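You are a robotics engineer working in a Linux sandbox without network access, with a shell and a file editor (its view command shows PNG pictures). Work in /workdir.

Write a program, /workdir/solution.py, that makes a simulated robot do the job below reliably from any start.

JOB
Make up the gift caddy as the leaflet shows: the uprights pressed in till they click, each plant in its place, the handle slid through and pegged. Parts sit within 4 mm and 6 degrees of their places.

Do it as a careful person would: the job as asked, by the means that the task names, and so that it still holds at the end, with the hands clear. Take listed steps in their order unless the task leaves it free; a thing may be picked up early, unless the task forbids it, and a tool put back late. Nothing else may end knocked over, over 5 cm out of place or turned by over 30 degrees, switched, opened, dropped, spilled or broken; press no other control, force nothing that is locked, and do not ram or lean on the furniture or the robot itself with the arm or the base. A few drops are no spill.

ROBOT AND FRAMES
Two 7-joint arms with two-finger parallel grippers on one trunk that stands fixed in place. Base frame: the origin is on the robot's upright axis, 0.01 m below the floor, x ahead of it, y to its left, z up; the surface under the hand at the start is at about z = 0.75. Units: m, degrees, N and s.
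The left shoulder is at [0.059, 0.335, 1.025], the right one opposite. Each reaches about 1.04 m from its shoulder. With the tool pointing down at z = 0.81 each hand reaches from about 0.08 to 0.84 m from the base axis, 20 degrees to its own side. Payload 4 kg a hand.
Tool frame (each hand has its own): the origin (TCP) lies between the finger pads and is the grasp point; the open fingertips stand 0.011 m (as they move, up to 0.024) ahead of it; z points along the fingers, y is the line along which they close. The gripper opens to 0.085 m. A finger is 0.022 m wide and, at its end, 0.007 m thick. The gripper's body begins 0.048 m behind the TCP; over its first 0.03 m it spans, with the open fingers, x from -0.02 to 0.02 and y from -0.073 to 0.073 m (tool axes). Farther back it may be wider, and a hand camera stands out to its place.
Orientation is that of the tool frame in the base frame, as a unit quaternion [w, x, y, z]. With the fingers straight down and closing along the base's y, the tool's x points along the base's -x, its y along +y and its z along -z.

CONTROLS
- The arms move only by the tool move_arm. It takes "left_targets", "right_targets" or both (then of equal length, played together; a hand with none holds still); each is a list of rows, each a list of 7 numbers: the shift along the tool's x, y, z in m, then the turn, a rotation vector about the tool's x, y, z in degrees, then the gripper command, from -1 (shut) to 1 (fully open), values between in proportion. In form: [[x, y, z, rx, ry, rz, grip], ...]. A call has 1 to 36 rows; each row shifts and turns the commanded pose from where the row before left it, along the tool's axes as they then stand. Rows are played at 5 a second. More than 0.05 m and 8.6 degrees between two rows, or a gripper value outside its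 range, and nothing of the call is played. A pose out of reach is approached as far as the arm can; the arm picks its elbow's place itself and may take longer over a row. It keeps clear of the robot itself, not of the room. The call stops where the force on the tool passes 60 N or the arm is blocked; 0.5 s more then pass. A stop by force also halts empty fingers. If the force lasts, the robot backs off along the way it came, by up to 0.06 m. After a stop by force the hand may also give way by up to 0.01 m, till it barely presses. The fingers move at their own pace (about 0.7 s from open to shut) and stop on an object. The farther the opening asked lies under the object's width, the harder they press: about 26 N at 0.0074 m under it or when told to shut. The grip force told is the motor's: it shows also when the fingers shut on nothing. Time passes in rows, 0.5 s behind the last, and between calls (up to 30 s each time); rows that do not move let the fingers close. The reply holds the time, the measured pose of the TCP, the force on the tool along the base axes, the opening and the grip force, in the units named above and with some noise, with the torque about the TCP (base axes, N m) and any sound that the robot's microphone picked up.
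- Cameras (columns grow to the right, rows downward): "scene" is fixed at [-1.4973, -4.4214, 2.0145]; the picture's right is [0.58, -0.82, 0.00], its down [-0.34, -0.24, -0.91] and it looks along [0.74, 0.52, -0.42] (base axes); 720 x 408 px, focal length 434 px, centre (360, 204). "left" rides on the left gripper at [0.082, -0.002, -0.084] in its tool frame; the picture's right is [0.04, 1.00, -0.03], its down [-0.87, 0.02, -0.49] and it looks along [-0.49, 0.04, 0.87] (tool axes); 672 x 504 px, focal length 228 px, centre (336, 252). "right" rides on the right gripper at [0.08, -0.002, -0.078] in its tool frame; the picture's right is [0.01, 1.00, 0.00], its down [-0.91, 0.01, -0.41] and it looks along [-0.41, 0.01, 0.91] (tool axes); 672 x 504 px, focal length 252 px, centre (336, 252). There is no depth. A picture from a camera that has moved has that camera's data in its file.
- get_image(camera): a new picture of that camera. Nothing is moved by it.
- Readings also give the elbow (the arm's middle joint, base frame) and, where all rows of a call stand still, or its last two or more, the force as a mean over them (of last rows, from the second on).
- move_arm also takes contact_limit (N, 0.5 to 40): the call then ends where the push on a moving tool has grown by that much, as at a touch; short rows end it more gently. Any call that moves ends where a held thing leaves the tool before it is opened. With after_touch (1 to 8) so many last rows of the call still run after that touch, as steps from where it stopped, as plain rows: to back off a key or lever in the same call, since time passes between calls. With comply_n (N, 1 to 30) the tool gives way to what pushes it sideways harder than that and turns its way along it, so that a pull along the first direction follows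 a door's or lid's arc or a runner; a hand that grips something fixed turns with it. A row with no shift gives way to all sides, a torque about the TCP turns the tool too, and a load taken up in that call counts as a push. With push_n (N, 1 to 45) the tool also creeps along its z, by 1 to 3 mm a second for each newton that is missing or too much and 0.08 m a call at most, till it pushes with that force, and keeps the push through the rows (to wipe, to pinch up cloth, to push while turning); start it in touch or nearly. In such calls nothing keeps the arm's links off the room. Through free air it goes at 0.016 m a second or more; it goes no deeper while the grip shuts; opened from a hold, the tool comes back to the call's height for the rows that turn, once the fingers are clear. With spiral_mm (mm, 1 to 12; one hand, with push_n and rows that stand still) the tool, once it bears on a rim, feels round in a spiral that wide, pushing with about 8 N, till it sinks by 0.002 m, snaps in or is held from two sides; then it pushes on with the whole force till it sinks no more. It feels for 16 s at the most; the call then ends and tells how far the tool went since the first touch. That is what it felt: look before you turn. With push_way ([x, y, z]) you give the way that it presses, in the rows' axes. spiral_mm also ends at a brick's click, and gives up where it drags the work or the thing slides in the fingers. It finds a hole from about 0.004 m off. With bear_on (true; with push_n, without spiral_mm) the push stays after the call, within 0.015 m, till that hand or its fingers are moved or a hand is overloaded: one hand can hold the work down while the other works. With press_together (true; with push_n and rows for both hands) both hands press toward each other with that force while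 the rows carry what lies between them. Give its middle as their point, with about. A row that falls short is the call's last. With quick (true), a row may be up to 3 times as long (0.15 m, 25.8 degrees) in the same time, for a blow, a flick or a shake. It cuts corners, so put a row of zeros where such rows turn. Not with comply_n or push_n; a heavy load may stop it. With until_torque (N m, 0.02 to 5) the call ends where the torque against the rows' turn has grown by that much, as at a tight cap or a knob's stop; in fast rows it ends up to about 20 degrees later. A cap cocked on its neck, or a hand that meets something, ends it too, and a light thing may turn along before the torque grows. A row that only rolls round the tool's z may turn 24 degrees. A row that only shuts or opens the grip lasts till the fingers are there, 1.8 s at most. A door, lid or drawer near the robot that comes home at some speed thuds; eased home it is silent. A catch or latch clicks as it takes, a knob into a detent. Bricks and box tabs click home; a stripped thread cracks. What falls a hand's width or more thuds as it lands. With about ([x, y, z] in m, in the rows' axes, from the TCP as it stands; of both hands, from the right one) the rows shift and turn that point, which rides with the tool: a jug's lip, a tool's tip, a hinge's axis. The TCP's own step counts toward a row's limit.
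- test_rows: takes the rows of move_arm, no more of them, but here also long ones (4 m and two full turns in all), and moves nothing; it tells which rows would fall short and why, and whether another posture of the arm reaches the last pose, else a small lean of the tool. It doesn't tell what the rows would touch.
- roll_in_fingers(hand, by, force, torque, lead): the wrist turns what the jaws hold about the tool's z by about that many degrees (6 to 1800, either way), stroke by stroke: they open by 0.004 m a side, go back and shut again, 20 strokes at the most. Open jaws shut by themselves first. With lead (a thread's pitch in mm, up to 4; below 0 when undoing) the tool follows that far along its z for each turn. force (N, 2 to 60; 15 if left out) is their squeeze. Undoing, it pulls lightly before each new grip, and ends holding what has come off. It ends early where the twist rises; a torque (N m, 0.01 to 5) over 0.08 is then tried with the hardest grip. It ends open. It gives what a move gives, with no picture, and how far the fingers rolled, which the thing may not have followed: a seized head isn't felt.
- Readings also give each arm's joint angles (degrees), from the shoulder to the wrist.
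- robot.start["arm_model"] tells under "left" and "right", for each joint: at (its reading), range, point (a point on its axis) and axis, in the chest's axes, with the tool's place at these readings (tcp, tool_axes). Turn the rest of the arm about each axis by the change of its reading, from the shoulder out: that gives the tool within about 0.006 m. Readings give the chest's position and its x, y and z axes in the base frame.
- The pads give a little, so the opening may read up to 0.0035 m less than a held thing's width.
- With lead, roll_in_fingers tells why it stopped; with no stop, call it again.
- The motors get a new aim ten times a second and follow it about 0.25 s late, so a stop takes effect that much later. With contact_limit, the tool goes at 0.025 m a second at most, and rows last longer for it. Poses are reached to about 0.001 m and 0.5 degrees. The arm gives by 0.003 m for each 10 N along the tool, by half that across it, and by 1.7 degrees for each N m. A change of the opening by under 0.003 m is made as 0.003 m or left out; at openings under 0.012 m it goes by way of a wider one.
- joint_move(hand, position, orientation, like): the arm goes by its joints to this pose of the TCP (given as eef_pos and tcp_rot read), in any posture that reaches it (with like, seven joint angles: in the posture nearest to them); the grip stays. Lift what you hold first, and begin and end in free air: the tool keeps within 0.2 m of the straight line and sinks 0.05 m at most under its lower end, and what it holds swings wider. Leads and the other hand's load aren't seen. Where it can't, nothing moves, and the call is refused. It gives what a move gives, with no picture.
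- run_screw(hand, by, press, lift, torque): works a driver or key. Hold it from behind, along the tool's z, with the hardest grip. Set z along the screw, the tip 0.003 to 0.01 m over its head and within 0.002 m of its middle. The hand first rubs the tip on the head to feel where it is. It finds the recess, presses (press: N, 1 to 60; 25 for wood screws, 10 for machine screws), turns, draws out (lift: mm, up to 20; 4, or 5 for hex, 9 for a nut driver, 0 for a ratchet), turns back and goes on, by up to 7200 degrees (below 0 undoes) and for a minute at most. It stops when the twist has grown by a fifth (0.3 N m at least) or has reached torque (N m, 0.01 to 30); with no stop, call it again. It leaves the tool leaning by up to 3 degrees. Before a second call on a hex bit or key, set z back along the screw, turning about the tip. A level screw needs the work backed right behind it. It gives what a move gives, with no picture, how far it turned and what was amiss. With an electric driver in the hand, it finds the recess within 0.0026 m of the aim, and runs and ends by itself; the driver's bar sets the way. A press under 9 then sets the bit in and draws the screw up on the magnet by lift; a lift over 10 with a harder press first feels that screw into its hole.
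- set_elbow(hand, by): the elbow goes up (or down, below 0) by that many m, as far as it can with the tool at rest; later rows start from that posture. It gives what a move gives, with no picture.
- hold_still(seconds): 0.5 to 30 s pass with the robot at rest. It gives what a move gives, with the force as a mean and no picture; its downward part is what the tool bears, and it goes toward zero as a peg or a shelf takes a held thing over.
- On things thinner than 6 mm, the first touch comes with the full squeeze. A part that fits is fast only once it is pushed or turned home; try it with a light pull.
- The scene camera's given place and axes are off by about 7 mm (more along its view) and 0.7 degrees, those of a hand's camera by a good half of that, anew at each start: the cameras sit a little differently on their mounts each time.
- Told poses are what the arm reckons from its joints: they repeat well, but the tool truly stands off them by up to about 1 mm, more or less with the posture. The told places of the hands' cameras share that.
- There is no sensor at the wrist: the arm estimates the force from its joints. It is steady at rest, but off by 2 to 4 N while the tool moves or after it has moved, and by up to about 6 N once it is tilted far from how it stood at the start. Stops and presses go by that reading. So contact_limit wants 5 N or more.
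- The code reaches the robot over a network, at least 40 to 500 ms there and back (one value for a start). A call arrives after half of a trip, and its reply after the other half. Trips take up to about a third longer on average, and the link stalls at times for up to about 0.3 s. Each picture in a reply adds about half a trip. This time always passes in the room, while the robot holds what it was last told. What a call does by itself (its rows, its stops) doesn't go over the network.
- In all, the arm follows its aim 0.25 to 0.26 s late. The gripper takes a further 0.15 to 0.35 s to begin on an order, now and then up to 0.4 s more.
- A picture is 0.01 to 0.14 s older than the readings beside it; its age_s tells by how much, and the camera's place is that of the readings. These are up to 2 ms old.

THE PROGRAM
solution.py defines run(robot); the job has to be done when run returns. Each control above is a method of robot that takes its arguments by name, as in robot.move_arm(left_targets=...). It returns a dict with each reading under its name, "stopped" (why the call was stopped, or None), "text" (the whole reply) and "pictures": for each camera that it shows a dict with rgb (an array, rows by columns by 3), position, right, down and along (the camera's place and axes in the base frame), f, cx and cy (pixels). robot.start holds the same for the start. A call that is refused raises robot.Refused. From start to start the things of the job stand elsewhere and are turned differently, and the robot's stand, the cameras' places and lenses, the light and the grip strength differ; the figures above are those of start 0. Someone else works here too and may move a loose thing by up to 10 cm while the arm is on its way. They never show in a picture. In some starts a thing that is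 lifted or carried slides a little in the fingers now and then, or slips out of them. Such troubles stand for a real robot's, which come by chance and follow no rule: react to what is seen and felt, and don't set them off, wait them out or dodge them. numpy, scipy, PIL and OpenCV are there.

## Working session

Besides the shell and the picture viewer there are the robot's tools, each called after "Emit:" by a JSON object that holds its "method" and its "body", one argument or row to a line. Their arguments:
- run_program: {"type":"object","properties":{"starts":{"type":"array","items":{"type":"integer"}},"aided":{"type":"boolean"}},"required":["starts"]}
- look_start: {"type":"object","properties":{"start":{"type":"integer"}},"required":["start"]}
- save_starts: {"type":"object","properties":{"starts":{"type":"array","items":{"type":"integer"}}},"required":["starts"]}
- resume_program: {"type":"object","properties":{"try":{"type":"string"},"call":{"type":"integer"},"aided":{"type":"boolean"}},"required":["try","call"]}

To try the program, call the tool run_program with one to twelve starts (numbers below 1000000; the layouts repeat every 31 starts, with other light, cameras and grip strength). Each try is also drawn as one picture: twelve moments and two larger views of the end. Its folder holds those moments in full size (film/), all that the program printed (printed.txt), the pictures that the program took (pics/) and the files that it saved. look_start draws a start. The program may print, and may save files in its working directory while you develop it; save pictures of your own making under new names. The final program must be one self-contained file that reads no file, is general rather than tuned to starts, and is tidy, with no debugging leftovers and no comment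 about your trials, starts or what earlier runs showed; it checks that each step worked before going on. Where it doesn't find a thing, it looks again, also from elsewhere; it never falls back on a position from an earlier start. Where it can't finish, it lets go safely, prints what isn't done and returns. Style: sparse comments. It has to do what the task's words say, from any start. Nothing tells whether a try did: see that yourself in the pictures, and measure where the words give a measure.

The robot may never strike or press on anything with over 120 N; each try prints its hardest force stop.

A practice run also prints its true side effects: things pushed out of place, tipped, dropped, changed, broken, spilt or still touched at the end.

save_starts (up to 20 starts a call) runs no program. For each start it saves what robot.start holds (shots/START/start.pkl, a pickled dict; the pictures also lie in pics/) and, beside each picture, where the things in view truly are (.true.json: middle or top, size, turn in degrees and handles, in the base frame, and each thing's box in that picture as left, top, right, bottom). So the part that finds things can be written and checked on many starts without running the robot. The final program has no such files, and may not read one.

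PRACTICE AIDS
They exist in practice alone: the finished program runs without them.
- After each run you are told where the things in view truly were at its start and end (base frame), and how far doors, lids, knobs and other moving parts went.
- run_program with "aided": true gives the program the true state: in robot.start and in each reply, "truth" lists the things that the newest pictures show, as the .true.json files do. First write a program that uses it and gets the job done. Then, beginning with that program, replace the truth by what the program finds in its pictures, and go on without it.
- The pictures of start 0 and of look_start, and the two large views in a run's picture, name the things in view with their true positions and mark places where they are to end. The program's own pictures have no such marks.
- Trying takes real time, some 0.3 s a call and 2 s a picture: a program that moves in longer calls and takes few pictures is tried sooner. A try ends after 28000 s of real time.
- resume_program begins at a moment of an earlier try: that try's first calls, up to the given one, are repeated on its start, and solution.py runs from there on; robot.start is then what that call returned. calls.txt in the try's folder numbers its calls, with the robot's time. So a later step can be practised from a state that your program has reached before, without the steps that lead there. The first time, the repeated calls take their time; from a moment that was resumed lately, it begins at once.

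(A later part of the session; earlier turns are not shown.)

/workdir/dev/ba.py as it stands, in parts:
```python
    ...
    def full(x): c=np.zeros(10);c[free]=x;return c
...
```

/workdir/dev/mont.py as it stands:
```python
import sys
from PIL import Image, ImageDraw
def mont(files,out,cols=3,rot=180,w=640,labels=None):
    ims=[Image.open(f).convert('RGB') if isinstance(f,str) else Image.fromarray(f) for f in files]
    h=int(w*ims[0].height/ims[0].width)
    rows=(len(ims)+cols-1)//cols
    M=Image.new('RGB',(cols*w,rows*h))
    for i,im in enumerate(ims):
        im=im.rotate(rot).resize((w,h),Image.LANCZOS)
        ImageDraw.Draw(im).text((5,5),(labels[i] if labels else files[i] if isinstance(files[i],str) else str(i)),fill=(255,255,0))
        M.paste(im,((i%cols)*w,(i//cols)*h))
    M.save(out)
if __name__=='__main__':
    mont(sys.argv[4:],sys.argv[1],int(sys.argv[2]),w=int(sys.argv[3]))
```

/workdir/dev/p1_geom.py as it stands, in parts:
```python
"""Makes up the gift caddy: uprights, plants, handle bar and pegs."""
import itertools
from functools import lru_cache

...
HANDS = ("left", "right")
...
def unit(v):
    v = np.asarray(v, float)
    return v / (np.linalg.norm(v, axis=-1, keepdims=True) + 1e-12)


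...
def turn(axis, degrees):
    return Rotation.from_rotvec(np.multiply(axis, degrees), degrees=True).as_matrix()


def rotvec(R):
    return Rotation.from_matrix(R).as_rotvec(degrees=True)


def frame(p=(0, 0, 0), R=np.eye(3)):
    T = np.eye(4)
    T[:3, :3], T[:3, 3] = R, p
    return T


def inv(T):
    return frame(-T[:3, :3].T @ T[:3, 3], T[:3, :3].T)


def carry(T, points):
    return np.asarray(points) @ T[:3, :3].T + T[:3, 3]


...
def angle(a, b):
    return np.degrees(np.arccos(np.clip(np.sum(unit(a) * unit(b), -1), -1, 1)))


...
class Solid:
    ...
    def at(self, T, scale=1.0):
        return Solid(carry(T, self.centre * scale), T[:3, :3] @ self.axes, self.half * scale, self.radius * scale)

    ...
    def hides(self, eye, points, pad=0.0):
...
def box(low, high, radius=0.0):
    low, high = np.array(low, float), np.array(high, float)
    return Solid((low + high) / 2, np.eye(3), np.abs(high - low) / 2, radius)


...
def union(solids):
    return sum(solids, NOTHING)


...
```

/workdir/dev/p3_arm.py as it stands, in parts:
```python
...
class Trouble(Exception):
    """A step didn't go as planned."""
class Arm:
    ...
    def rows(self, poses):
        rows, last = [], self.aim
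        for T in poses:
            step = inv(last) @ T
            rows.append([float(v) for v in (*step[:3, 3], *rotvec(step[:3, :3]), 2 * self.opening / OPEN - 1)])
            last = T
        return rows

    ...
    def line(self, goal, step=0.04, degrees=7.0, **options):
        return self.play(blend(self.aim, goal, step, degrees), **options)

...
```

View /workdir/pics/m.png

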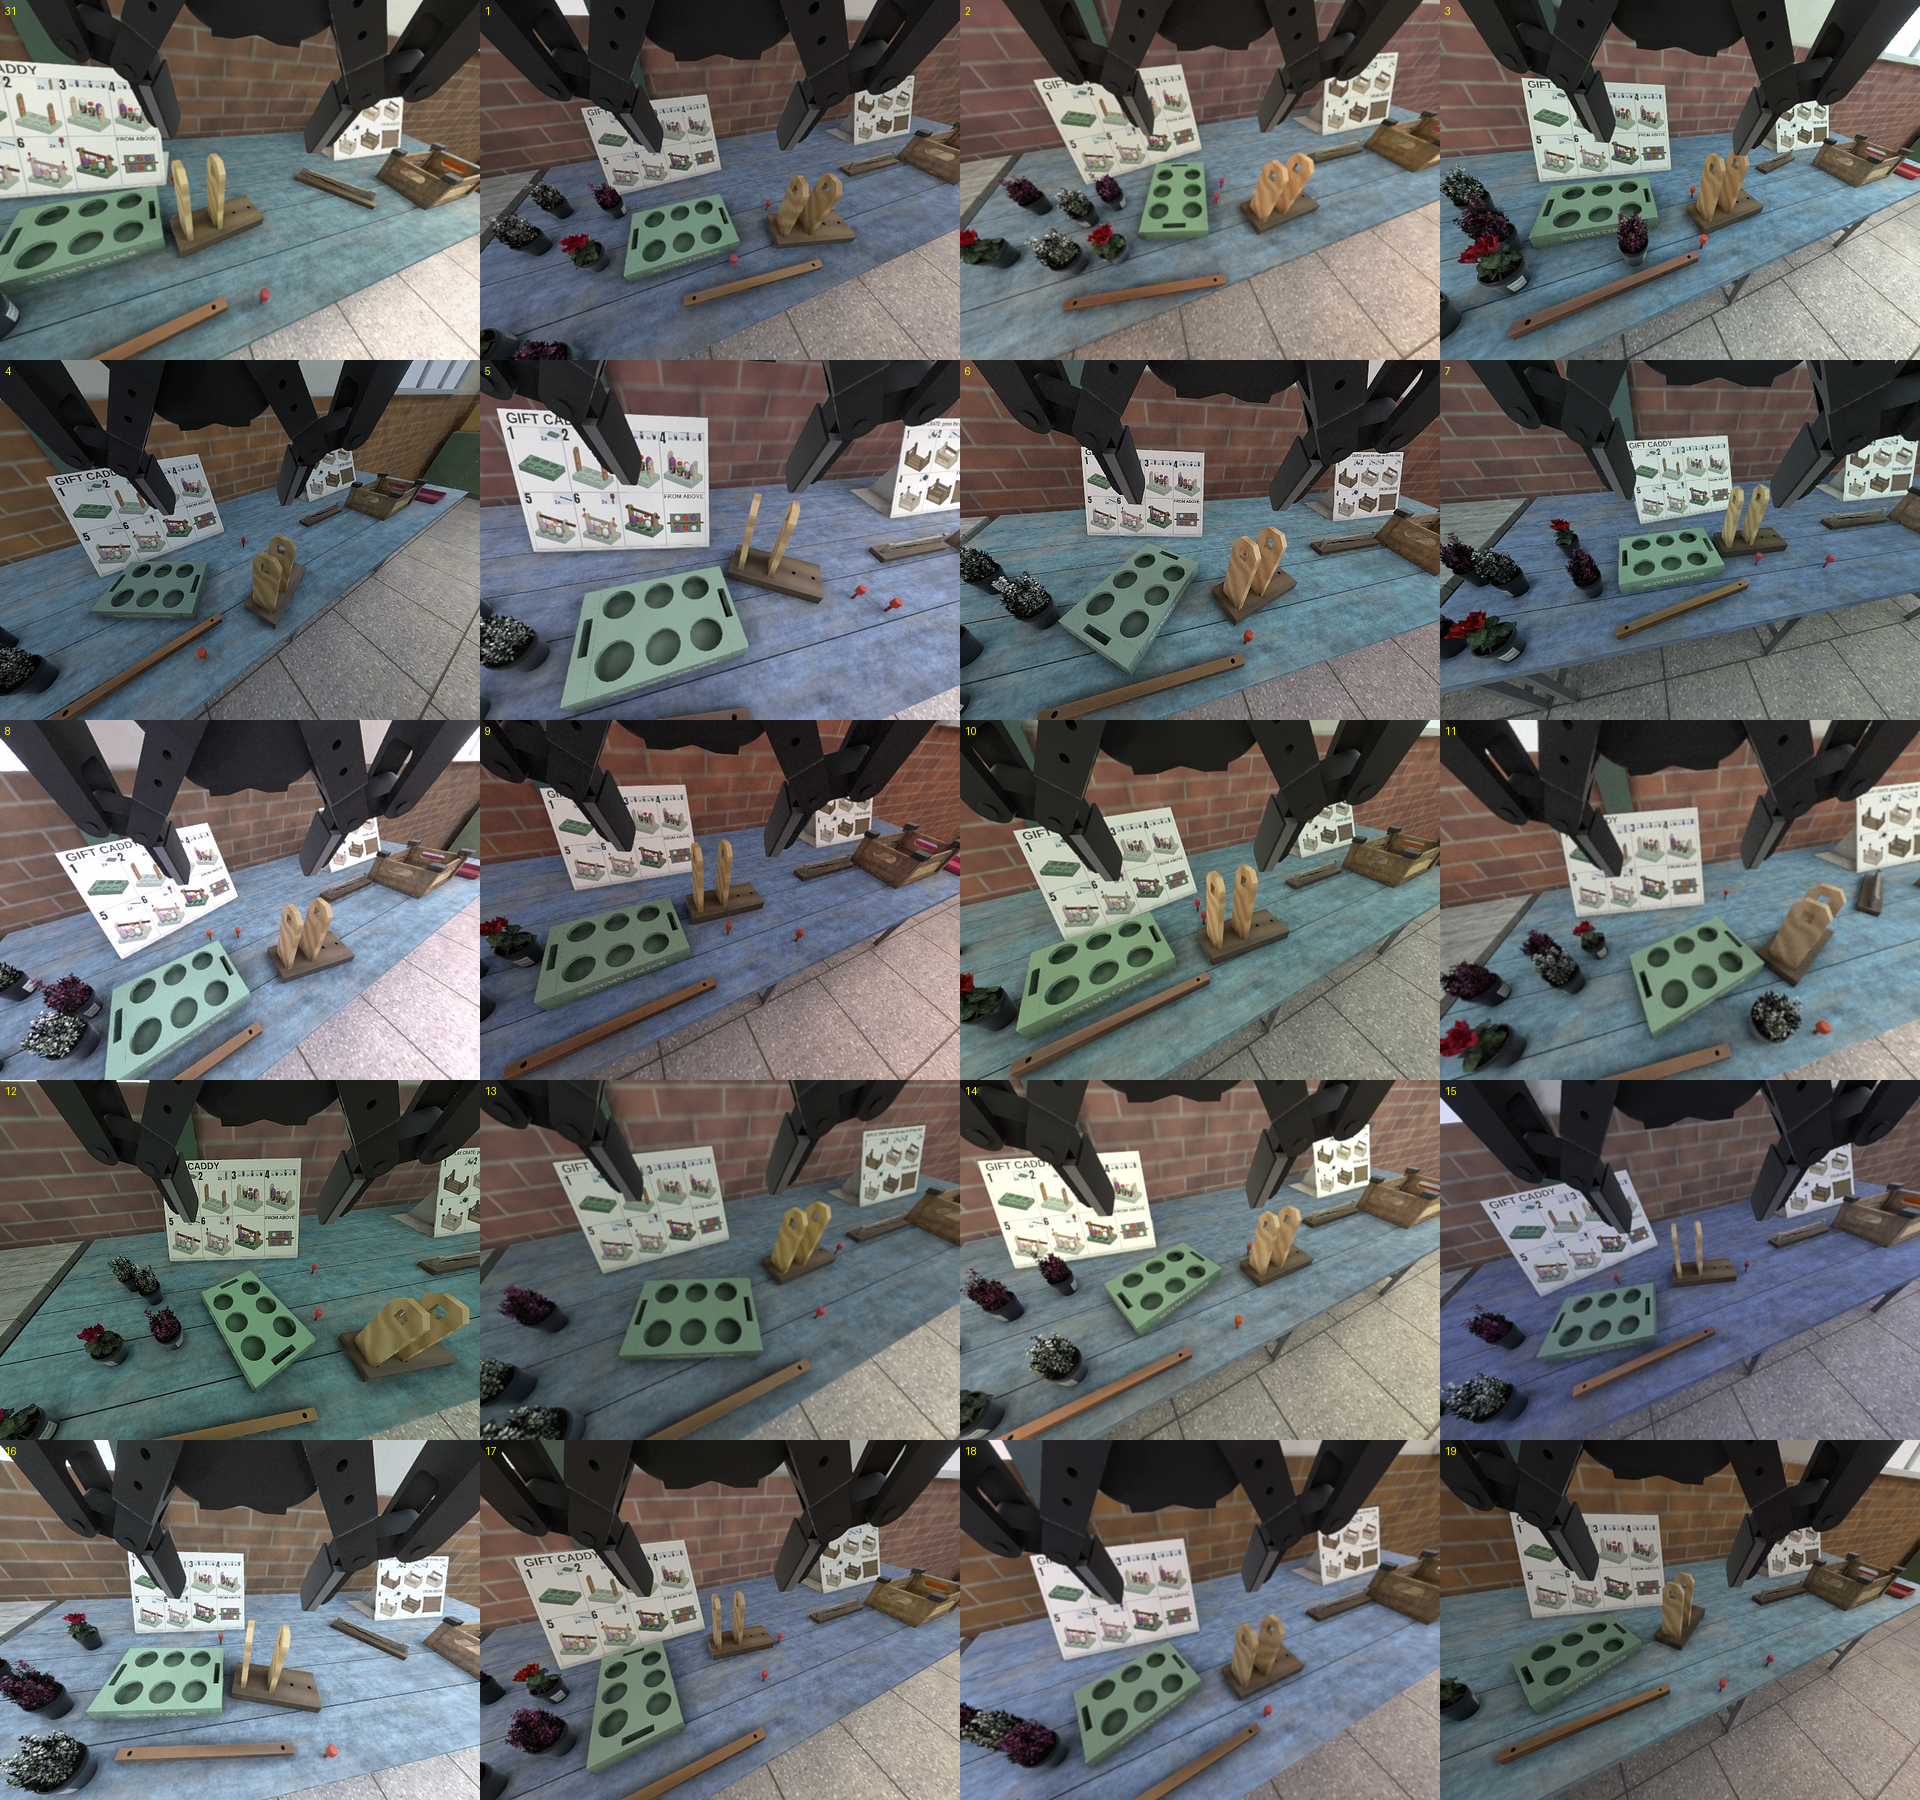

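```bash
cd /workdir && cat > dev/load.py <<'E'
import pickle,sys,time,os
def src(*names):
    return '\n'.join(open(f'/workdir/dev/{n}.py').read() for n in names)
def build(g,*names):
    code=src(*names); open('/tmp/built_%d.py'%os.getpid(),'w').write(code)
    exec(compile(code,'/tmp/built_%d.py'%os.getpid(),'exec'),g)
    g['np'].set_printoptions(precision=4,suppress=True,linewidth=200)
    def load(k,calibrated=True):
        np=g['np']; d=pickle.load(open(f'/workdir/data/{k}.pkl','rb'))
        corr={h:np.eye(4) for h in ('left','right')}; z=None
        if calibrated: corr,z=pickle.load(open(f'/workdir/data/cal{k}.pkl','rb'))
        V=[g['View'](v['hand'],v['picture'],v['told'],corr[v['hand']],v['tool'],g['Solid'](*v['blind'].values())) for v in d['views']]
        T={}
        for t in d['truth']:
            if 'size' in t and not any(np.linalg.norm(np.subtract(t['centre'],u['centre']))<0.005 for u in T.get(t['name'],[])): T.setdefault(t['name'],[]).append(t)
        return V,T,z
    g['load']=load
ALL=[31]+list(range(1,20))
E
cat > dev/p2_vision.py <<'E'


# ---------------------------------------------------------------- pictures

class View:
    """A picture with its camera. `blind` is what of the robot may stand in its way."""

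    def __init__(self, hand, picture, told, correction, tool, blind):
        self.hand, self.told, self.correction, self.tool, self.blind = hand, told, correction, tool, blind
        self.rgb = np.asarray(picture["rgb"], np.uint8)
        self.f, self.centre = float(picture["f"]), np.array([picture["cx"], picture["cy"]]) - 0.5
        self.size = np.array(self.rgb.shape[1::-1])

    @property
    def camera(self):
        return self.told @ self.correction

    @property
    def eye(self):
        return self.camera[:3, 3]

    def project(self, points):
        q = carry(inv(self.camera), points)
        return np.where(q[..., 2:] > 0.02, q[..., :2] / np.maximum(q[..., 2:], 0.02) * self.f + self.centre, -999.0)

    def rays(self, pixels):
        flat = (pixels - self.centre) / self.f
        return unit(np.concatenate([flat, np.ones_like(flat[..., :1])], -1)) @ self.camera[:3, :3].T

    def on_level(self, pixels, z):
        rays = self.rays(pixels)
        return self.eye + rays * (z - self.eye[2]) / np.minimum(rays[..., 2:], -1e-3)

    def framed(self, pixels, margin=3):
        return ((pixels > margin) & (pixels < self.size - 1 - margin)).all(-1)

    @cached_property
    def clear(self):
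        """1 where the robot is not in the picture."""
        u, v = np.meshgrid(*(np.arange(1.5, n, 4) for n in self.size))
        free = ~self.blind.hides(self.eye, self.on_level(np.stack([u, v], -1), 0.7), 0.002)
        return cv2.erode(cv2.resize(free.astype(np.float32), tuple(self.size)), np.ones((3, 3)))


def sample(image, pixels):
    flat = np.reshape(pixels, (-1, 2)).astype(np.float32)
    maps = np.pad(flat, ((0, 1024 - len(flat) % 1024), (0, 0))).reshape(-1, 1024, 2)
    values = cv2.remap(image, maps, None, cv2.INTER_LINEAR).reshape((-1,) + image.shape[2:])
    return values[:len(flat)].reshape(np.shape(pixels)[:-1] + image.shape[2:])


def ground(low, high, step, z):
    """A grid of points on a level; x runs down its rows."""
    x, y = np.meshgrid(np.arange(low[0], high[0], step), np.arange(low[1], high[1], step), indexing="ij")
    return np.stack([x, y, np.full_like(x, z)], -1)


def crossing(eyes, rays):
    """The points nearest to bundles of rays (axis -2 runs over a bundle)."""
    across = np.eye(3) - rays[..., :, None] * rays[..., None, :]
    return np.linalg.solve(across.sum(-3) + 1e-9 * np.eye(3), (across @ eyes[..., None]).sum(-3))[..., 0]


BENCH = (0.28, -0.85), (1.0, 0.58)


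def bench_matches(views, z, step=0.0015):
    """Pairs of pixels that show the same spot of the bench top, found in views flattened onto it."""
    grid, sift, found = ground(*BENCH, step, z), cv2.SIFT_create(1500, contrastThreshold=0.012), []
    for view in views:
        pixels = view.project(grid)
        good = (sample(view.clear, pixels) > 0.9) & (np.linalg.norm(grid - view.eye, axis=-1) < 0.75)
        grey = cv2.cvtColor(sample(view.rgb, pixels), cv2.COLOR_RGB2GRAY)
        keys, marks = sift.detectAndCompute(grey, cv2.erode(good.astype(np.uint8), np.ones((13, 13))))
        spots = np.array([(BENCH[0][0] + k.pt[1] * step, BENCH[0][1] + k.pt[0] * step, z) for k in keys]).reshape(-1, 3)
        found.append((spots - (step / 4, step / 4, 0), marks))
    matches = []
    for (i, (p, a)), (j, (q, b)) in itertools.combinations(enumerate(found), 2):
        if min(len(p), len(q)) < 20:
            continue
        near = (np.abs(p[:, None, :2] - q[:, :2]).max(-1) < 0.06).astype(np.uint8)
        pairs = [(m[0].queryIdx, m[0].trainIdx) for m in cv2.BFMatcher().knnMatch(a, b, 2, mask=near)
                 if len(m) == 2 and m[0].distance < 0.65 * m[1].distance]
        if len(pairs) >= 12:
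            k, m = np.unique(pairs, axis=0).T
            matches.append((views[i], views[j], views[i].project(p[k]), views[j].project(q[m])))
    return matches


def calibrate(views, corrections, z=0.745):
    """Corrects the cameras' mounts, in place, till all views agree on the bench top; returns its height."""
    def apart(x, matches):
        for hand, c in zip(HANDS, x[:12].reshape(2, 6)):
            corrections[hand][:] = frame(c[:3] / 1000, turn(c[3:], 0.1))
        gaps = [(a.on_level(p, x[12] / 1000) - b.on_level(q, x[12] / 1000))[:, :2] for a, b, p, q in matches]
        return np.concatenate(gaps).ravel() * 1000

    x = np.r_[np.zeros(12), z * 1000]
    for _ in range(2):
        matches = bench_matches(views, x[12] / 1000)
        if sum(len(m[2]) for m in matches) < 150:
            raise Trouble("the pictures don't show the bench well enough")
        for spread in (4.0, 1.5, 0.7):
            x = least_squares(lambda x: np.r_[apart(x, matches), x[:12] / 10], x, loss="cauchy", f_scale=spread, max_nfev=12).x
        r=apart(x, matches)
    calibrate.info=(len(r)//2,np.median(np.abs(r)))
    return x[12] / 1000
E
sed -i 's/from functools import lru_cache/from functools import cached_property, lru_cache/' dev/p1_geom.py
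cat > dev/t_cal.py <<'E'
from load import *
build(globals(),'p1_geom','p2_vision','p3_arm')
cv2.setNumThreads(1)
for k in ([int(a) for a in sys.argv[1:]] or ALL):
    V,T,_=load(k,False); corr={v.hand:v.correction for v in V}; t=time.time()
    z=calibrate(V,corr)
    pickle.dump((corr,z),open(f'/workdir/data/cal{k}.pkl','wb'))
    print(k,'dz %.1f'%((z-T['plant caddy'][0]['foot_top_z'][0])*1000),'n %d med %.2f'%calibrate.info,[np.round(np.r_[c[:3,3]*1000,rotvec(c[:3,:3])],1).tolist() for c in corr.values()],'%.0fs'%(time.time()-t),flush=True)
E
cd dev && export OMP_NUM_THREADS=1 OPENBLAS_NUM_THREADS=1 && (python t_cal.py 0 31 1 2 3 4 5 6 7 8 9 > /tmp/a.txt & python t_cal.py 10 11 12 13 14 15 16 17 18 19 > /tmp/b.txt; wait); cat /tmp/a.txt /tmp/b.txt
```

```text
0 dz 0.8 n 3833 med 1.97 [[1.0, -6.1, 1.6, -0.0, 0.2, 0.3], [-3.5, 0.1, -1.0, 0.5, 0.2, -0.5]] 14s
31 dz -0.1 n 4185 med 1.18 [[-2.1, 0.6, 0.1, 0.3, -0.3, -0.2], [-1.4, -1.9, 4.5, 0.3, 0.3, 0.1]] 14s
1 dz -0.0 n 3814 med 5.12 [[0.8, 4.2, -1.2, -0.1, -0.0, -0.0], [-0.7, 0.6, 10.1, -0.1, 0.4, -0.2]] 15s
2 dz 9.1 n 3496 med 4.97 [[2.2, 8.2, -20.7, 0.4, 0.0, -0.1], [6.7, -1.1, -11.0, -0.3, -0.1, -0.6]] 16s
3 dz 39.3 n 2507 med 8.00 [[-0.8, -5.3, -2.7, 0.4, 0.2, 0.1], [-3.4, -2.1, -6.6, 0.0, -0.1, -0.2]] 12s
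4 dz 34.8 n 3536 med 9.02 [[0.7, 1.2, -0.9, 0.3, -0.1, 0.2], [0.5, -0.1, 5.9, -0.1, 0.0, 0.4]] 15s
5 dz 4.5 n 4472 med 8.68 [[0.0, 2.7, -3.8, -0.1, -0.2, 0.1], [0.3, -0.2, -2.1, 0.0, 0.3, 0.5]] 15s
6 dz 39.5 n 2699 med 8.81 [[3.8, -0.8, 2.6, -0.1, -0.4, 0.2], [1.9, 2.9, 11.6, 0.1, -0.6, 0.4]] 12s
7 dz 36.5 n 2492 med 9.01 [[5.3, -0.2, 6.9, 0.1, -0.0, 0.0], [-2.5, -1.1, 5.0, -0.2, 0.2, 0.1]] 13s
8 dz 39.1 n 4099 med 8.07 [[2.0, 2.0, 1.4, -0.6, -0.0, 0.1], [1.7, -3.3, 5.2, -0.4, 0.3, -0.2]] 15s
9 dz 42.3 n 3127 med 5.83 [[-2.1, 2.1, -6.5, 0.0, -0.1, -0.2], [-0.3, -4.2, -4.8, -0.3, 0.4, -0.3]] 14s
10 dz 40.6 n 2904 med 8.98 [[3.3, -2.5, 2.2, 0.2, -0.3, -0.4], [1.6, 1.2, -0.1, 0.3, -0.3, -0.1]] 14s
11 dz -0.4 n 3486 med 2.44 [[1.2, 1.2, 3.6, 0.3, -0.3, 0.1], [-2.0, 0.5, 4.4, -0.3, 0.1, -0.1]] 14s
12 dz 32.1 n 3340 med 7.54 [[2.7, 1.4, 6.9, -0.2, -0.6, 0.0], [7.0, 18.8, 10.0, 0.4, -1.2, 1.8]] 13s
13 dz 1.4 n 3174 med 5.01 [[-1.0, -3.8, 3.6, 0.3, -0.1, -0.1], [1.2, 1.5, 0.1, -0.3, -0.1, -0.3]] 14s
14 dz 2.5 n 2902 med 2.49 [[-1.5, 1.5, -5.6, 0.1, -0.2, -0.1], [-0.1, -4.1, 2.5, 0.1, 0.2, -0.1]] 14s
15 dz 1.1 n 3384 med 6.98 [[-0.1, -3.4, 4.5, -0.1, -0.3, -0.2], [-2.1, 2.8, 1.1, 0.5, -0.1, -0.2]] 16s
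16 dz 1.2 n 3491 med 7.17 [[-1.3, 4.9, 4.4, 0.3, -0.2, -0.7], [0.6, -0.7, 7.9, 0.1, 0.2, -0.3]] 14s
17 dz 38.6 n 3556 med 6.85 [[1.4, -3.7, 5.9, -0.1, -0.1, -0.4], [-2.9, -2.6, -1.0, -0.2, -0.2, -0.0]] 13s
18 dz 1.5 n 4302 med 1.70 [[2.8, 4.7, -3.3, -0.1, -0.1, 0.2], [2.1, 0.6, 2.7, 0.2, 0.2, 0.2]] 15s
19 dz 0.8 n 3362 med 4.73 [[-6.8, -0.1, -4.5, 0.3, -0.1, -0.0], [-0.8, 0.3, 2.3, 0.3, 0.1, 0.3]] 14s
```

```bash
cd /workdir/dev && python - <<'E'
s=open('p2_vision.py').read()
a=s.index("def calibrate")
s=s[:a]+'''def calibrate(views, corrections):
    """Corrects the cameras' mounts, in place, till the rays of matching pixels meet; returns the bench's height."""
    matches = bench_matches(views, 0.745)
    if sum(len(m[2]) for m in matches) < 150:
        raise Trouble("the pictures don't show the bench well enough")

    def bundles(x):
        for hand, c in zip(HANDS, x.reshape(2, 6)):
            corrections[hand][:] = frame(c[:3] / 1000, turn(c[3:], 0.1))
        eyes = np.concatenate([np.tile([a.eye, b.eye], (len(p), 1, 1)) for a, b, p, q in matches])
        return eyes, np.concatenate([np.stack([a.rays(p), b.rays(q)], 1) for a, b, p, q in matches])

    def misses(x):
        eyes, rays = bundles(x)
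        normals = np.cross(unit(eyes[:, 1:] - eyes[:, :1]), rays)
        return 240 * (normals[:, 0] * rays[:, 1]).sum(1) / np.sqrt((normals ** 2).sum((1, 2)))

    x = np.zeros(12)
    for spread in (2.0, 0.7, 0.3):
        x = least_squares(lambda x: np.r_[misses(x), x / 15], x, loss="cauchy", f_scale=spread, max_nfev=12).x
    eyes, rays = bundles(x)
    z = crossing(eyes, rays)[(np.abs(misses(x)) < 0.5) & (angle(rays[:, 0], rays[:, 1]) > 12), 2]
    levels = np.arange(0.70, 0.80, 0.0005)
    support = (np.abs(z - levels[:, None]) < 0.0015).sum(1)
    lowest = np.flatnonzero(support > 0.25 * support.max())[0]
    top = levels[lowest + np.argmax(support[lowest:lowest + 20])]
    calibrate.info=(len(rays),np.median(np.abs(misses(x))),np.sum(np.abs(z-top)<0.002),support.max())
    return float(np.median(z[np.abs(z - top) < 0.002]))
'''
open('p2_vision.py','w').write(s)
E
sed -i "s/'n %d med %.2f'/'n %d med %.2f on %d max %d'/" t_cal.py
cat > par.sh <<'E'
#!/bin/bash
export OMP_NUM_THREADS=1 OPENBLAS_NUM_THREADS=1
cd /workdir/dev; python $1 31 1 2 3 4 5 6 7 8 9 > /tmp/a.txt 2>&1 & python $1 10 11 12 13 14 15 16 17 18 19 > /tmp/b.txt 2>&1; wait; cat /tmp/a.txt /tmp/b.txt
E
chmod +x par.sh; ./par.sh t_cal.py; python t_cal.py 0
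```

```text
31 dz -0.7 n 4169 med 0.21 on 1829 max 1656 [[-2.3, -0.2, -0.1, 0.3, -0.3, -0.2], [-1.5, -2.9, 3.9, 0.2, 0.3, 0.1]] 8s
1 dz -0.8 n 4074 med 0.27 on 941 max 841 [[0.3, 2.8, -2.0, -0.2, 0.0, -0.0], [0.3, -0.2, 9.5, -0.1, 0.3, -0.1]] 8s
2 dz 0.5 n 3927 med 0.43 on 278 max 272 [[0.4, 5.2, -15.9, 0.4, 0.2, 0.1], [4.5, -3.9, -9.6, -0.4, 0.1, -0.7]] 8s
3 dz -0.1 n 2091 med 0.55 on 246 max 208 [[-2.0, -3.7, -3.4, 0.5, 0.3, 0.1], [-2.6, 0.1, -7.2, 0.1, -0.2, -0.2]] 6s
4 dz -0.1 n 3299 med 0.56 on 354 max 289 [[0.0, 2.1, -5.2, 0.1, -0.1, 0.1], [3.4, 1.7, 2.4, -0.0, -0.3, 0.2]] 7s
5 dz 1.1 n 4591 med 0.36 on 641 max 536 [[-0.3, -0.1, -1.5, -0.2, -0.1, 0.1], [1.4, -2.4, -2.8, -0.1, 0.2, 0.4]] 7s
6 dz -0.9 n 2549 med 0.95 on 146 max 277 [[3.5, 0.5, 1.9, -0.1, -0.3, 0.2], [1.7, 3.0, 10.0, 0.1, -0.6, 0.4]] 6s
7 dz -0.7 n 2202 med 0.52 on 236 max 253 [[6.1, 1.3, 4.3, 0.1, -0.1, -0.0], [-0.2, -1.4, 2.3, -0.4, 0.1, 0.1]] 7s
8 dz 0.5 n 3754 med 0.29 on 691 max 647 [[1.2, 3.4, 0.2, -0.5, 0.1, 0.1], [2.9, -2.6, 4.2, -0.4, 0.1, -0.2]] 7s
9 dz 3.3 n 2635 med 0.49 on 224 max 275 [[-2.2, 2.9, -7.2, 0.1, -0.1, -0.3], [0.4, -2.5, -4.2, -0.1, 0.3, -0.2]] 7s
10 dz -0.7 n 2800 med 0.38 on 412 max 350 [[-0.4, -0.5, 1.3, 0.3, 0.0, -0.2], [1.3, 1.2, -1.8, 0.3, -0.4, 0.1]] 7s
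11 dz -0.7 n 3552 med 0.32 on 1086 max 952 [[1.4, 0.8, 3.6, 0.2, -0.3, 0.0], [-2.0, 0.2, 4.2, -0.3, 0.1, -0.1]] 8s
12 dz 1.0 n 3387 med 0.28 on 802 max 729 [[-0.7, 2.8, 2.3, -0.3, -0.1, 0.0], [-1.8, 0.6, 4.2, -0.1, -0.0, -0.1]] 6s
13 dz 0.8 n 2841 med 0.22 on 873 max 798 [[-1.3, -4.3, 3.3, 0.2, -0.1, -0.1], [1.1, 1.8, -1.8, -0.2, -0.2, -0.2]] 7s
14 dz 2.0 n 2847 med 0.27 on 875 max 786 [[-1.8, 0.9, -5.4, 0.1, -0.1, -0.1], [-0.0, -4.2, 2.3, 0.1, 0.2, -0.1]] 7s
15 dz -0.0 n 3408 med 0.25 on 721 max 647 [[-0.6, -4.2, 4.7, -0.1, -0.2, -0.2], [-1.1, 1.1, -0.6, 0.3, -0.2, -0.3]] 8s
16 dz -0.8 n 3692 med 0.34 on 703 max 583 [[-1.5, 2.4, 4.8, 0.2, -0.2, -0.7], [1.1, -1.5, 7.1, 0.0, 0.1, -0.2]] 7s
17 dz 0.3 n 3483 med 0.33 on 380 max 428 [[0.3, -1.9, 5.4, 0.0, -0.0, -0.4], [-0.9, -0.9, -0.9, 0.1, -0.5, -0.0]] 7s
18 dz 0.8 n 4430 med 0.18 on 1738 max 1621 [[2.7, 4.0, -3.1, -0.1, -0.1, 0.2], [2.0, 0.1, 2.2, 0.2, 0.2, 0.1]] 8s
19 dz 0.3 n 3573 med 0.30 on 890 max 800 [[-7.1, -1.1, -4.4, 0.2, -0.0, -0.0], [-1.3, 0.6, 2.0, 0.4, 0.2, 0.3]] 8s
0 dz 0.6 n 3477 med 0.19 on 1459 max 1360 [[0.9, -6.2, 1.5, -0.0, 0.2, 0.3], [-3.4, -0.4, -0.7, 0.5, 0.2, -0.5]] 7s
```

```bash
cd /workdir/dev && cat > t_col.py <<'E'
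from load import *
build(globals(),'p1_geom','p2_vision','p3_arm')
def P(t): return frame(t['centre'],turn(Z,t['yaw']))
rows=[]
for k in ALL:
    V,T,z=load(k); s=T['plant caddy'][0]['size'][0]/0.256
    world=union([box(-np.array(t['size'])/2,np.array(t['size'])/2).at(P(t)) for n in T for t in T[n] if n not in('leaflet',)])
    pts={'caddy':carry(P(T['plant caddy'][0]),np.array([(x,0,0.0215) for x in np.linspace(-.09,.09,9)])*s),
      'upr':np.concatenate([carry(P(t),np.array([(sx*0.0075,y,zz) for sx in(-1,1) for y in(-.01,.01) for zz in np.linspace(-.05,.04,4)])*s) for t in T['handle upright']]),
      'bar':carry(P(T['handle bar'][0]),np.array([(x,0,0.0115) for x in np.linspace(-.11,.11,9)])*s),
      'holder':carry(P(T['parts holder'][0]),np.array([(x,y,0.0145) for x in np.linspace(-.08,.08,5) for y in(-.035,.035)])*s),
      'peg':np.array([np.add(t['centre'],(0,0,0.0135*s)) for t in T['handle peg']]),
      'table':ground((0.42,-0.6),(0.8,0.4),0.03,z+0.001).reshape(-1,3),
      'floor':ground((0.1,-0.7),(0.3,0.7),0.03,0.01).reshape(-1,3)}
    if 'leaflet' in T:
        t=T['leaflet'][0]; c=np.array(t['centre']); pts['leaf']=c+np.array([(-0.03,y,zz) for y in np.linspace(-.12,.12,12) for zz in np.linspace(-.08,.05,8)])
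    for h in HANDS:
        r={}
        for n,p in pts.items():
            C=[]
            for v in V:
                if v.hand!=h: continue
                uv=v.project(p); ok=(sample(v.clear,uv)>0.9)&(np.linalg.norm(p-v.eye,axis=1)<(0.6 if n!='floor' else 2))
                if n!='peg': ok&=~world.hides(v.eye,p)
                C+=list(sample(v.rgb,uv)[ok].astype(float))
            if len(C)<2: r[n]=np.full(3,np.nan); continue
            C=np.log(np.array(C)+4); F=np.c_[C[:,0]-C[:,1],C[:,2]-C[:,1],C.mean(1)]
            if n=='leaf': F=F[F[:,2]>np.median(F[:,2])]
            r[n]=np.median(F,0)
        rows.append((k,h,r))
pickle.dump(rows,open('/tmp/col.pkl','wb'))
im=np.full((800,1600,3),255,np.uint8)
col=dict(caddy=(0,160,0),upr=(0,160,220),bar=(0,80,160),holder=(40,40,40),peg=(0,0,255),table=(255,0,0),floor=(160,160,160),leaf=(200,0,200))
for j,ref in enumerate((None,'leaf')):
    o=np.array([280+800*j,400]); cv2.line(im,(o[0],0),(o[0],800),(0,0,0)); cv2.line(im,(800*j,400),(800*j+800,400),(0,0,0))
    for t in np.arange(-.6,1.3,.2): cv2.putText(im,'%.1f'%t,(int(o[0]+t*420),412),0,.35,0); cv2.putText(im,'%.1f'%t,(o[0],int(400-t*420)),0,.35,0)
    for k,h,r in rows:
        for n,f in r.items():
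            f=f-(r.get(ref,np.full(3,np.nan)) if ref else 0)
            if np.isfinite(f).all(): cv2.putText(im,str(k),(int(o[0]+f[0]*420),int(400-f[1]*420)),0,.35,col[n])
cv2.imwrite('/workdir/pics/a.png',im)
for n in col: 
    a=np.array([r[n]-r['table'] for k,h,r in rows if n in r]); print(n,np.nanmin(a,0).round(2),np.nanmax(a,0).round(2))
E
python t_col.py
```

```text
caddy [-0.18 -0.35 -0.06] [ 0.08 -0.14  0.28]
upr [ 0.22 -0.61 -0.36] [ 0.47 -0.31  0.1 ]
bar [ 0.21 -0.49 -0.36] [ 0.52 -0.21  0.01]
holder [ 0.21 -0.43 -0.69] [ 0.41 -0.17 -0.11]
peg [ 0.72 -0.53 -0.45] [1.14 0.02 0.02]
table [0. 0. 0.] [0. 0. 0.]
floor [ 0.01 -0.21 -0.08] [ 0.26 -0.01  0.07]
leaf [ 0.1  -0.21  0.37] [ 0.27 -0.06  0.76]
```

View /workdir/pics/a.png

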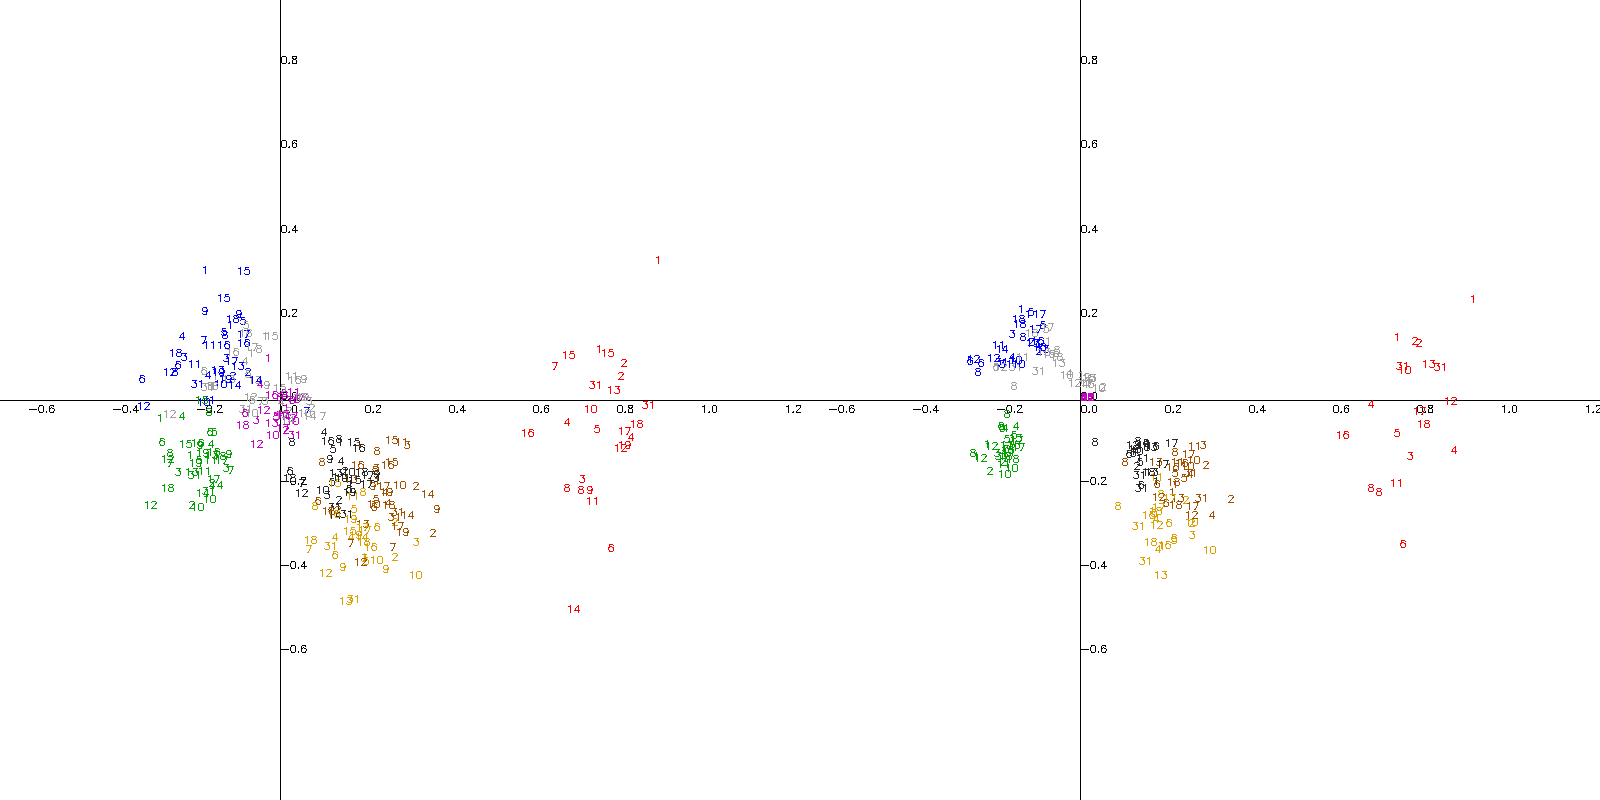

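```bash
cd /workdir/dev && python - <<'E'
s=open('p2_vision.py').read()
a=s.index("class View"); b=s.index("    @property\n    def eye")
s=s[:a]+'''class Lens:
    """What is learnt about a hand camera: the error of its mount, its colour cast and the bench's brightness."""

    def __init__(self):
        self.correction, self.cast = np.eye(4), np.zeros(3, np.float32)


def ramp(x, low, high):
    return np.clip((x - low) / (high - low), 0, 1).astype(np.float32)


def tones(rgb):
    """Redness and blueness against green, and brightness, all as logarithms."""
    c = np.log(rgb.astype(np.float32) + 4)
    return np.stack([c[..., 0] - c[..., 1], c[..., 2] - c[..., 1], c.mean(-1)], -1)


class View:
    """A picture with its camera. `blind` is what of the robot may stand in its way."""

    def __init__(self, lens, picture, told, tool, blind):
        self.lens, self.told, self.tool, self.blind = lens, told, tool, blind
        self.rgb = np.asarray(picture["rgb"], np.uint8)
        self.f, self.centre = float(picture["f"]), np.array([picture["cx"], picture["cy"]]) - 0.5
        self.size = np.array(self.rgb.shape[1::-1])

    @property
    def camera(self):
        return self.told @ self.lens.correction

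'''+s[b:]
s=s.replace('''def sample(image''','''    @cached_property
    def masks(self):
        """How much each pixel looks like each kind of stuff, from 0 to 1."""
        a, b, light = np.moveaxis(tones(cv2.GaussianBlur(self.rgb.astype(np.float32), (0, 0), 0.8)) - self.lens.cast, -1, 0)
        gloom = cv2.morphologyEx(light, cv2.MORPH_OPEN, np.ones((7, 7)))
        lit = ramp(light, -1.2, -0.9)
        red = ramp(a, 0.38, 0.55) * ramp(a - b, 0.25, 0.4) * lit
        wood = ramp(a - b, 0.1, 0.2) * ramp(a, -0.05, 0.03) * lit * (1 - red)
        green = ramp(-a, 0.06, 0.13) * ramp(-b, -0.03, 0.03) * ramp(gloom, -1.1, -0.8)
        bench = ramp(b - a, 0.08, 0.16) * ramp(b, -0.03, 0.03) * ramp(gloom, -0.65, -0.4)
        pale = ramp(np.hypot(a, b), 0.13, 0.08) * ramp(gloom, -0.4, -0.2)
        bloom = ramp(a, 0.15, 0.3) * ramp(b, -0.02, 0.1)
        plant = np.maximum(ramp(gloom, -0.45, -0.7) * (1 - wood) * (1 - green), np.maximum(red, bloom))
        return dict(red=red, wood=wood, green=green, bench=bench, pale=pale, plant=plant, paper=pale * ramp(light, 0.15, 0.35))


def sample(image''').replace("np.ones((3, 3)))\n\n\n    @cached","np.ones((3, 3)))\n\n    @cached")
s=s.replace("def calibrate(views, corrections):","def calibrate(views):").replace('''        for hand, c in zip(HANDS, x.reshape(2, 6)):
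            corrections[hand][:] = frame''','''        for lens, c in zip(lenses, x.reshape(-1, 6)):
            lens.correction = frame''').replace("    matches = bench_matches(views, 0.745)","    lenses, matches = list(dict.fromkeys(v.lens for v in views)), bench_matches(views, 0.745)").replace("x = np.zeros(12)","x = np.zeros(6 * len(lenses))")
s+='''

def balance(views, table):
    """Finds each camera's cast from the palest things, and its brightness from the bench."""
    for lens in dict.fromkeys(v.lens for v in views):
        own = [v for v in views if v.lens is lens]
        pixels = np.concatenate([cv2.blur(v.rgb, (3, 3))[::4, ::4].reshape(-1, 3) for v in own])
        pale = tones(pixels[pixels.max(1) < 250])
        pale = pale[pale[:, 2] > np.percentile(pale[:, 2], 93)]
        grid = ground((0.42, -0.65), (0.8, 0.4), 0.01, table)
        bench = np.concatenate([sample(v.rgb, v.project(grid))[sample(v.clear, v.project(grid)) > 0.9] for v in own])
        bench = tones(bench) - np.median(pale, 0) * (1, 1, 0)
        blue = bench[:, 1] - bench[:, 0] >= np.percentile(bench[:, 1] - bench[:, 0], 55)
        lens.cast = np.r_[np.median(pale, 0)[:2], np.median(bench[blue, 2])].astype(np.float32)
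'''
open('p2_vision.py','w').write(s)
s=open('load.py').read()
s=s.replace("""        V=[g['View'](v['hand'],v['picture'],v['told'],corr[v['hand']],v['tool'],g['Solid'](*v['blind'].values())) for v in d['views']]
""","""        L={h:g['Lens']() for h in corr}
        for h in corr: L[h].correction=corr[h]
        V=[g['View'](L[v['hand']],v['picture'],v['told'],v['tool'],g['Solid'](*v['blind'].values())) for v in d['views']]
        for v,w in zip(V,d['views']): v.hand=w['hand']
        if calibrated: g['balance'](V,z)
""")
open('load.py','w').write(s)
s=open('t_cal.py').read().replace("corr={v.hand:v.correction for v in V}; ","").replace("z=calibrate(V,corr)","z=calibrate(V); corr={v.hand:v.lens.correction for v in V}")
open('t_cal.py','w').write(s)
E
cat > t_mask.py <<'E'
from load import *
from mont import mont
build(globals(),'p1_geom','p2_vision','p3_arm')
col=dict(red=(255,0,0),wood=(255,190,0),green=(0,200,0),bench=(0,80,255),pale=(150,150,150),plant=(110,0,110),paper=(105,105,105))
ims=[];lab=[]
for a in sys.argv[1:]:
    k,i=map(int,a.split(':')); V,T,z=load(k); v=V[i]
    im=sum(v.masks[n][...,None]*np.array(c) for n,c in col.items())*(0.3+0.7*v.clear[...,None])
    ims+=[v.rgb,np.clip(im,0,255).astype(np.uint8)]; lab+=[a,str(v.lens.cast)]
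mont(ims,'/workdir/pics/m.png',4,w=480,labels=lab)
E
python t_mask.py 12:1 15:11 1:11 8:11 6:1 14:10 4:12 11:3
```

```text
(no output)
```

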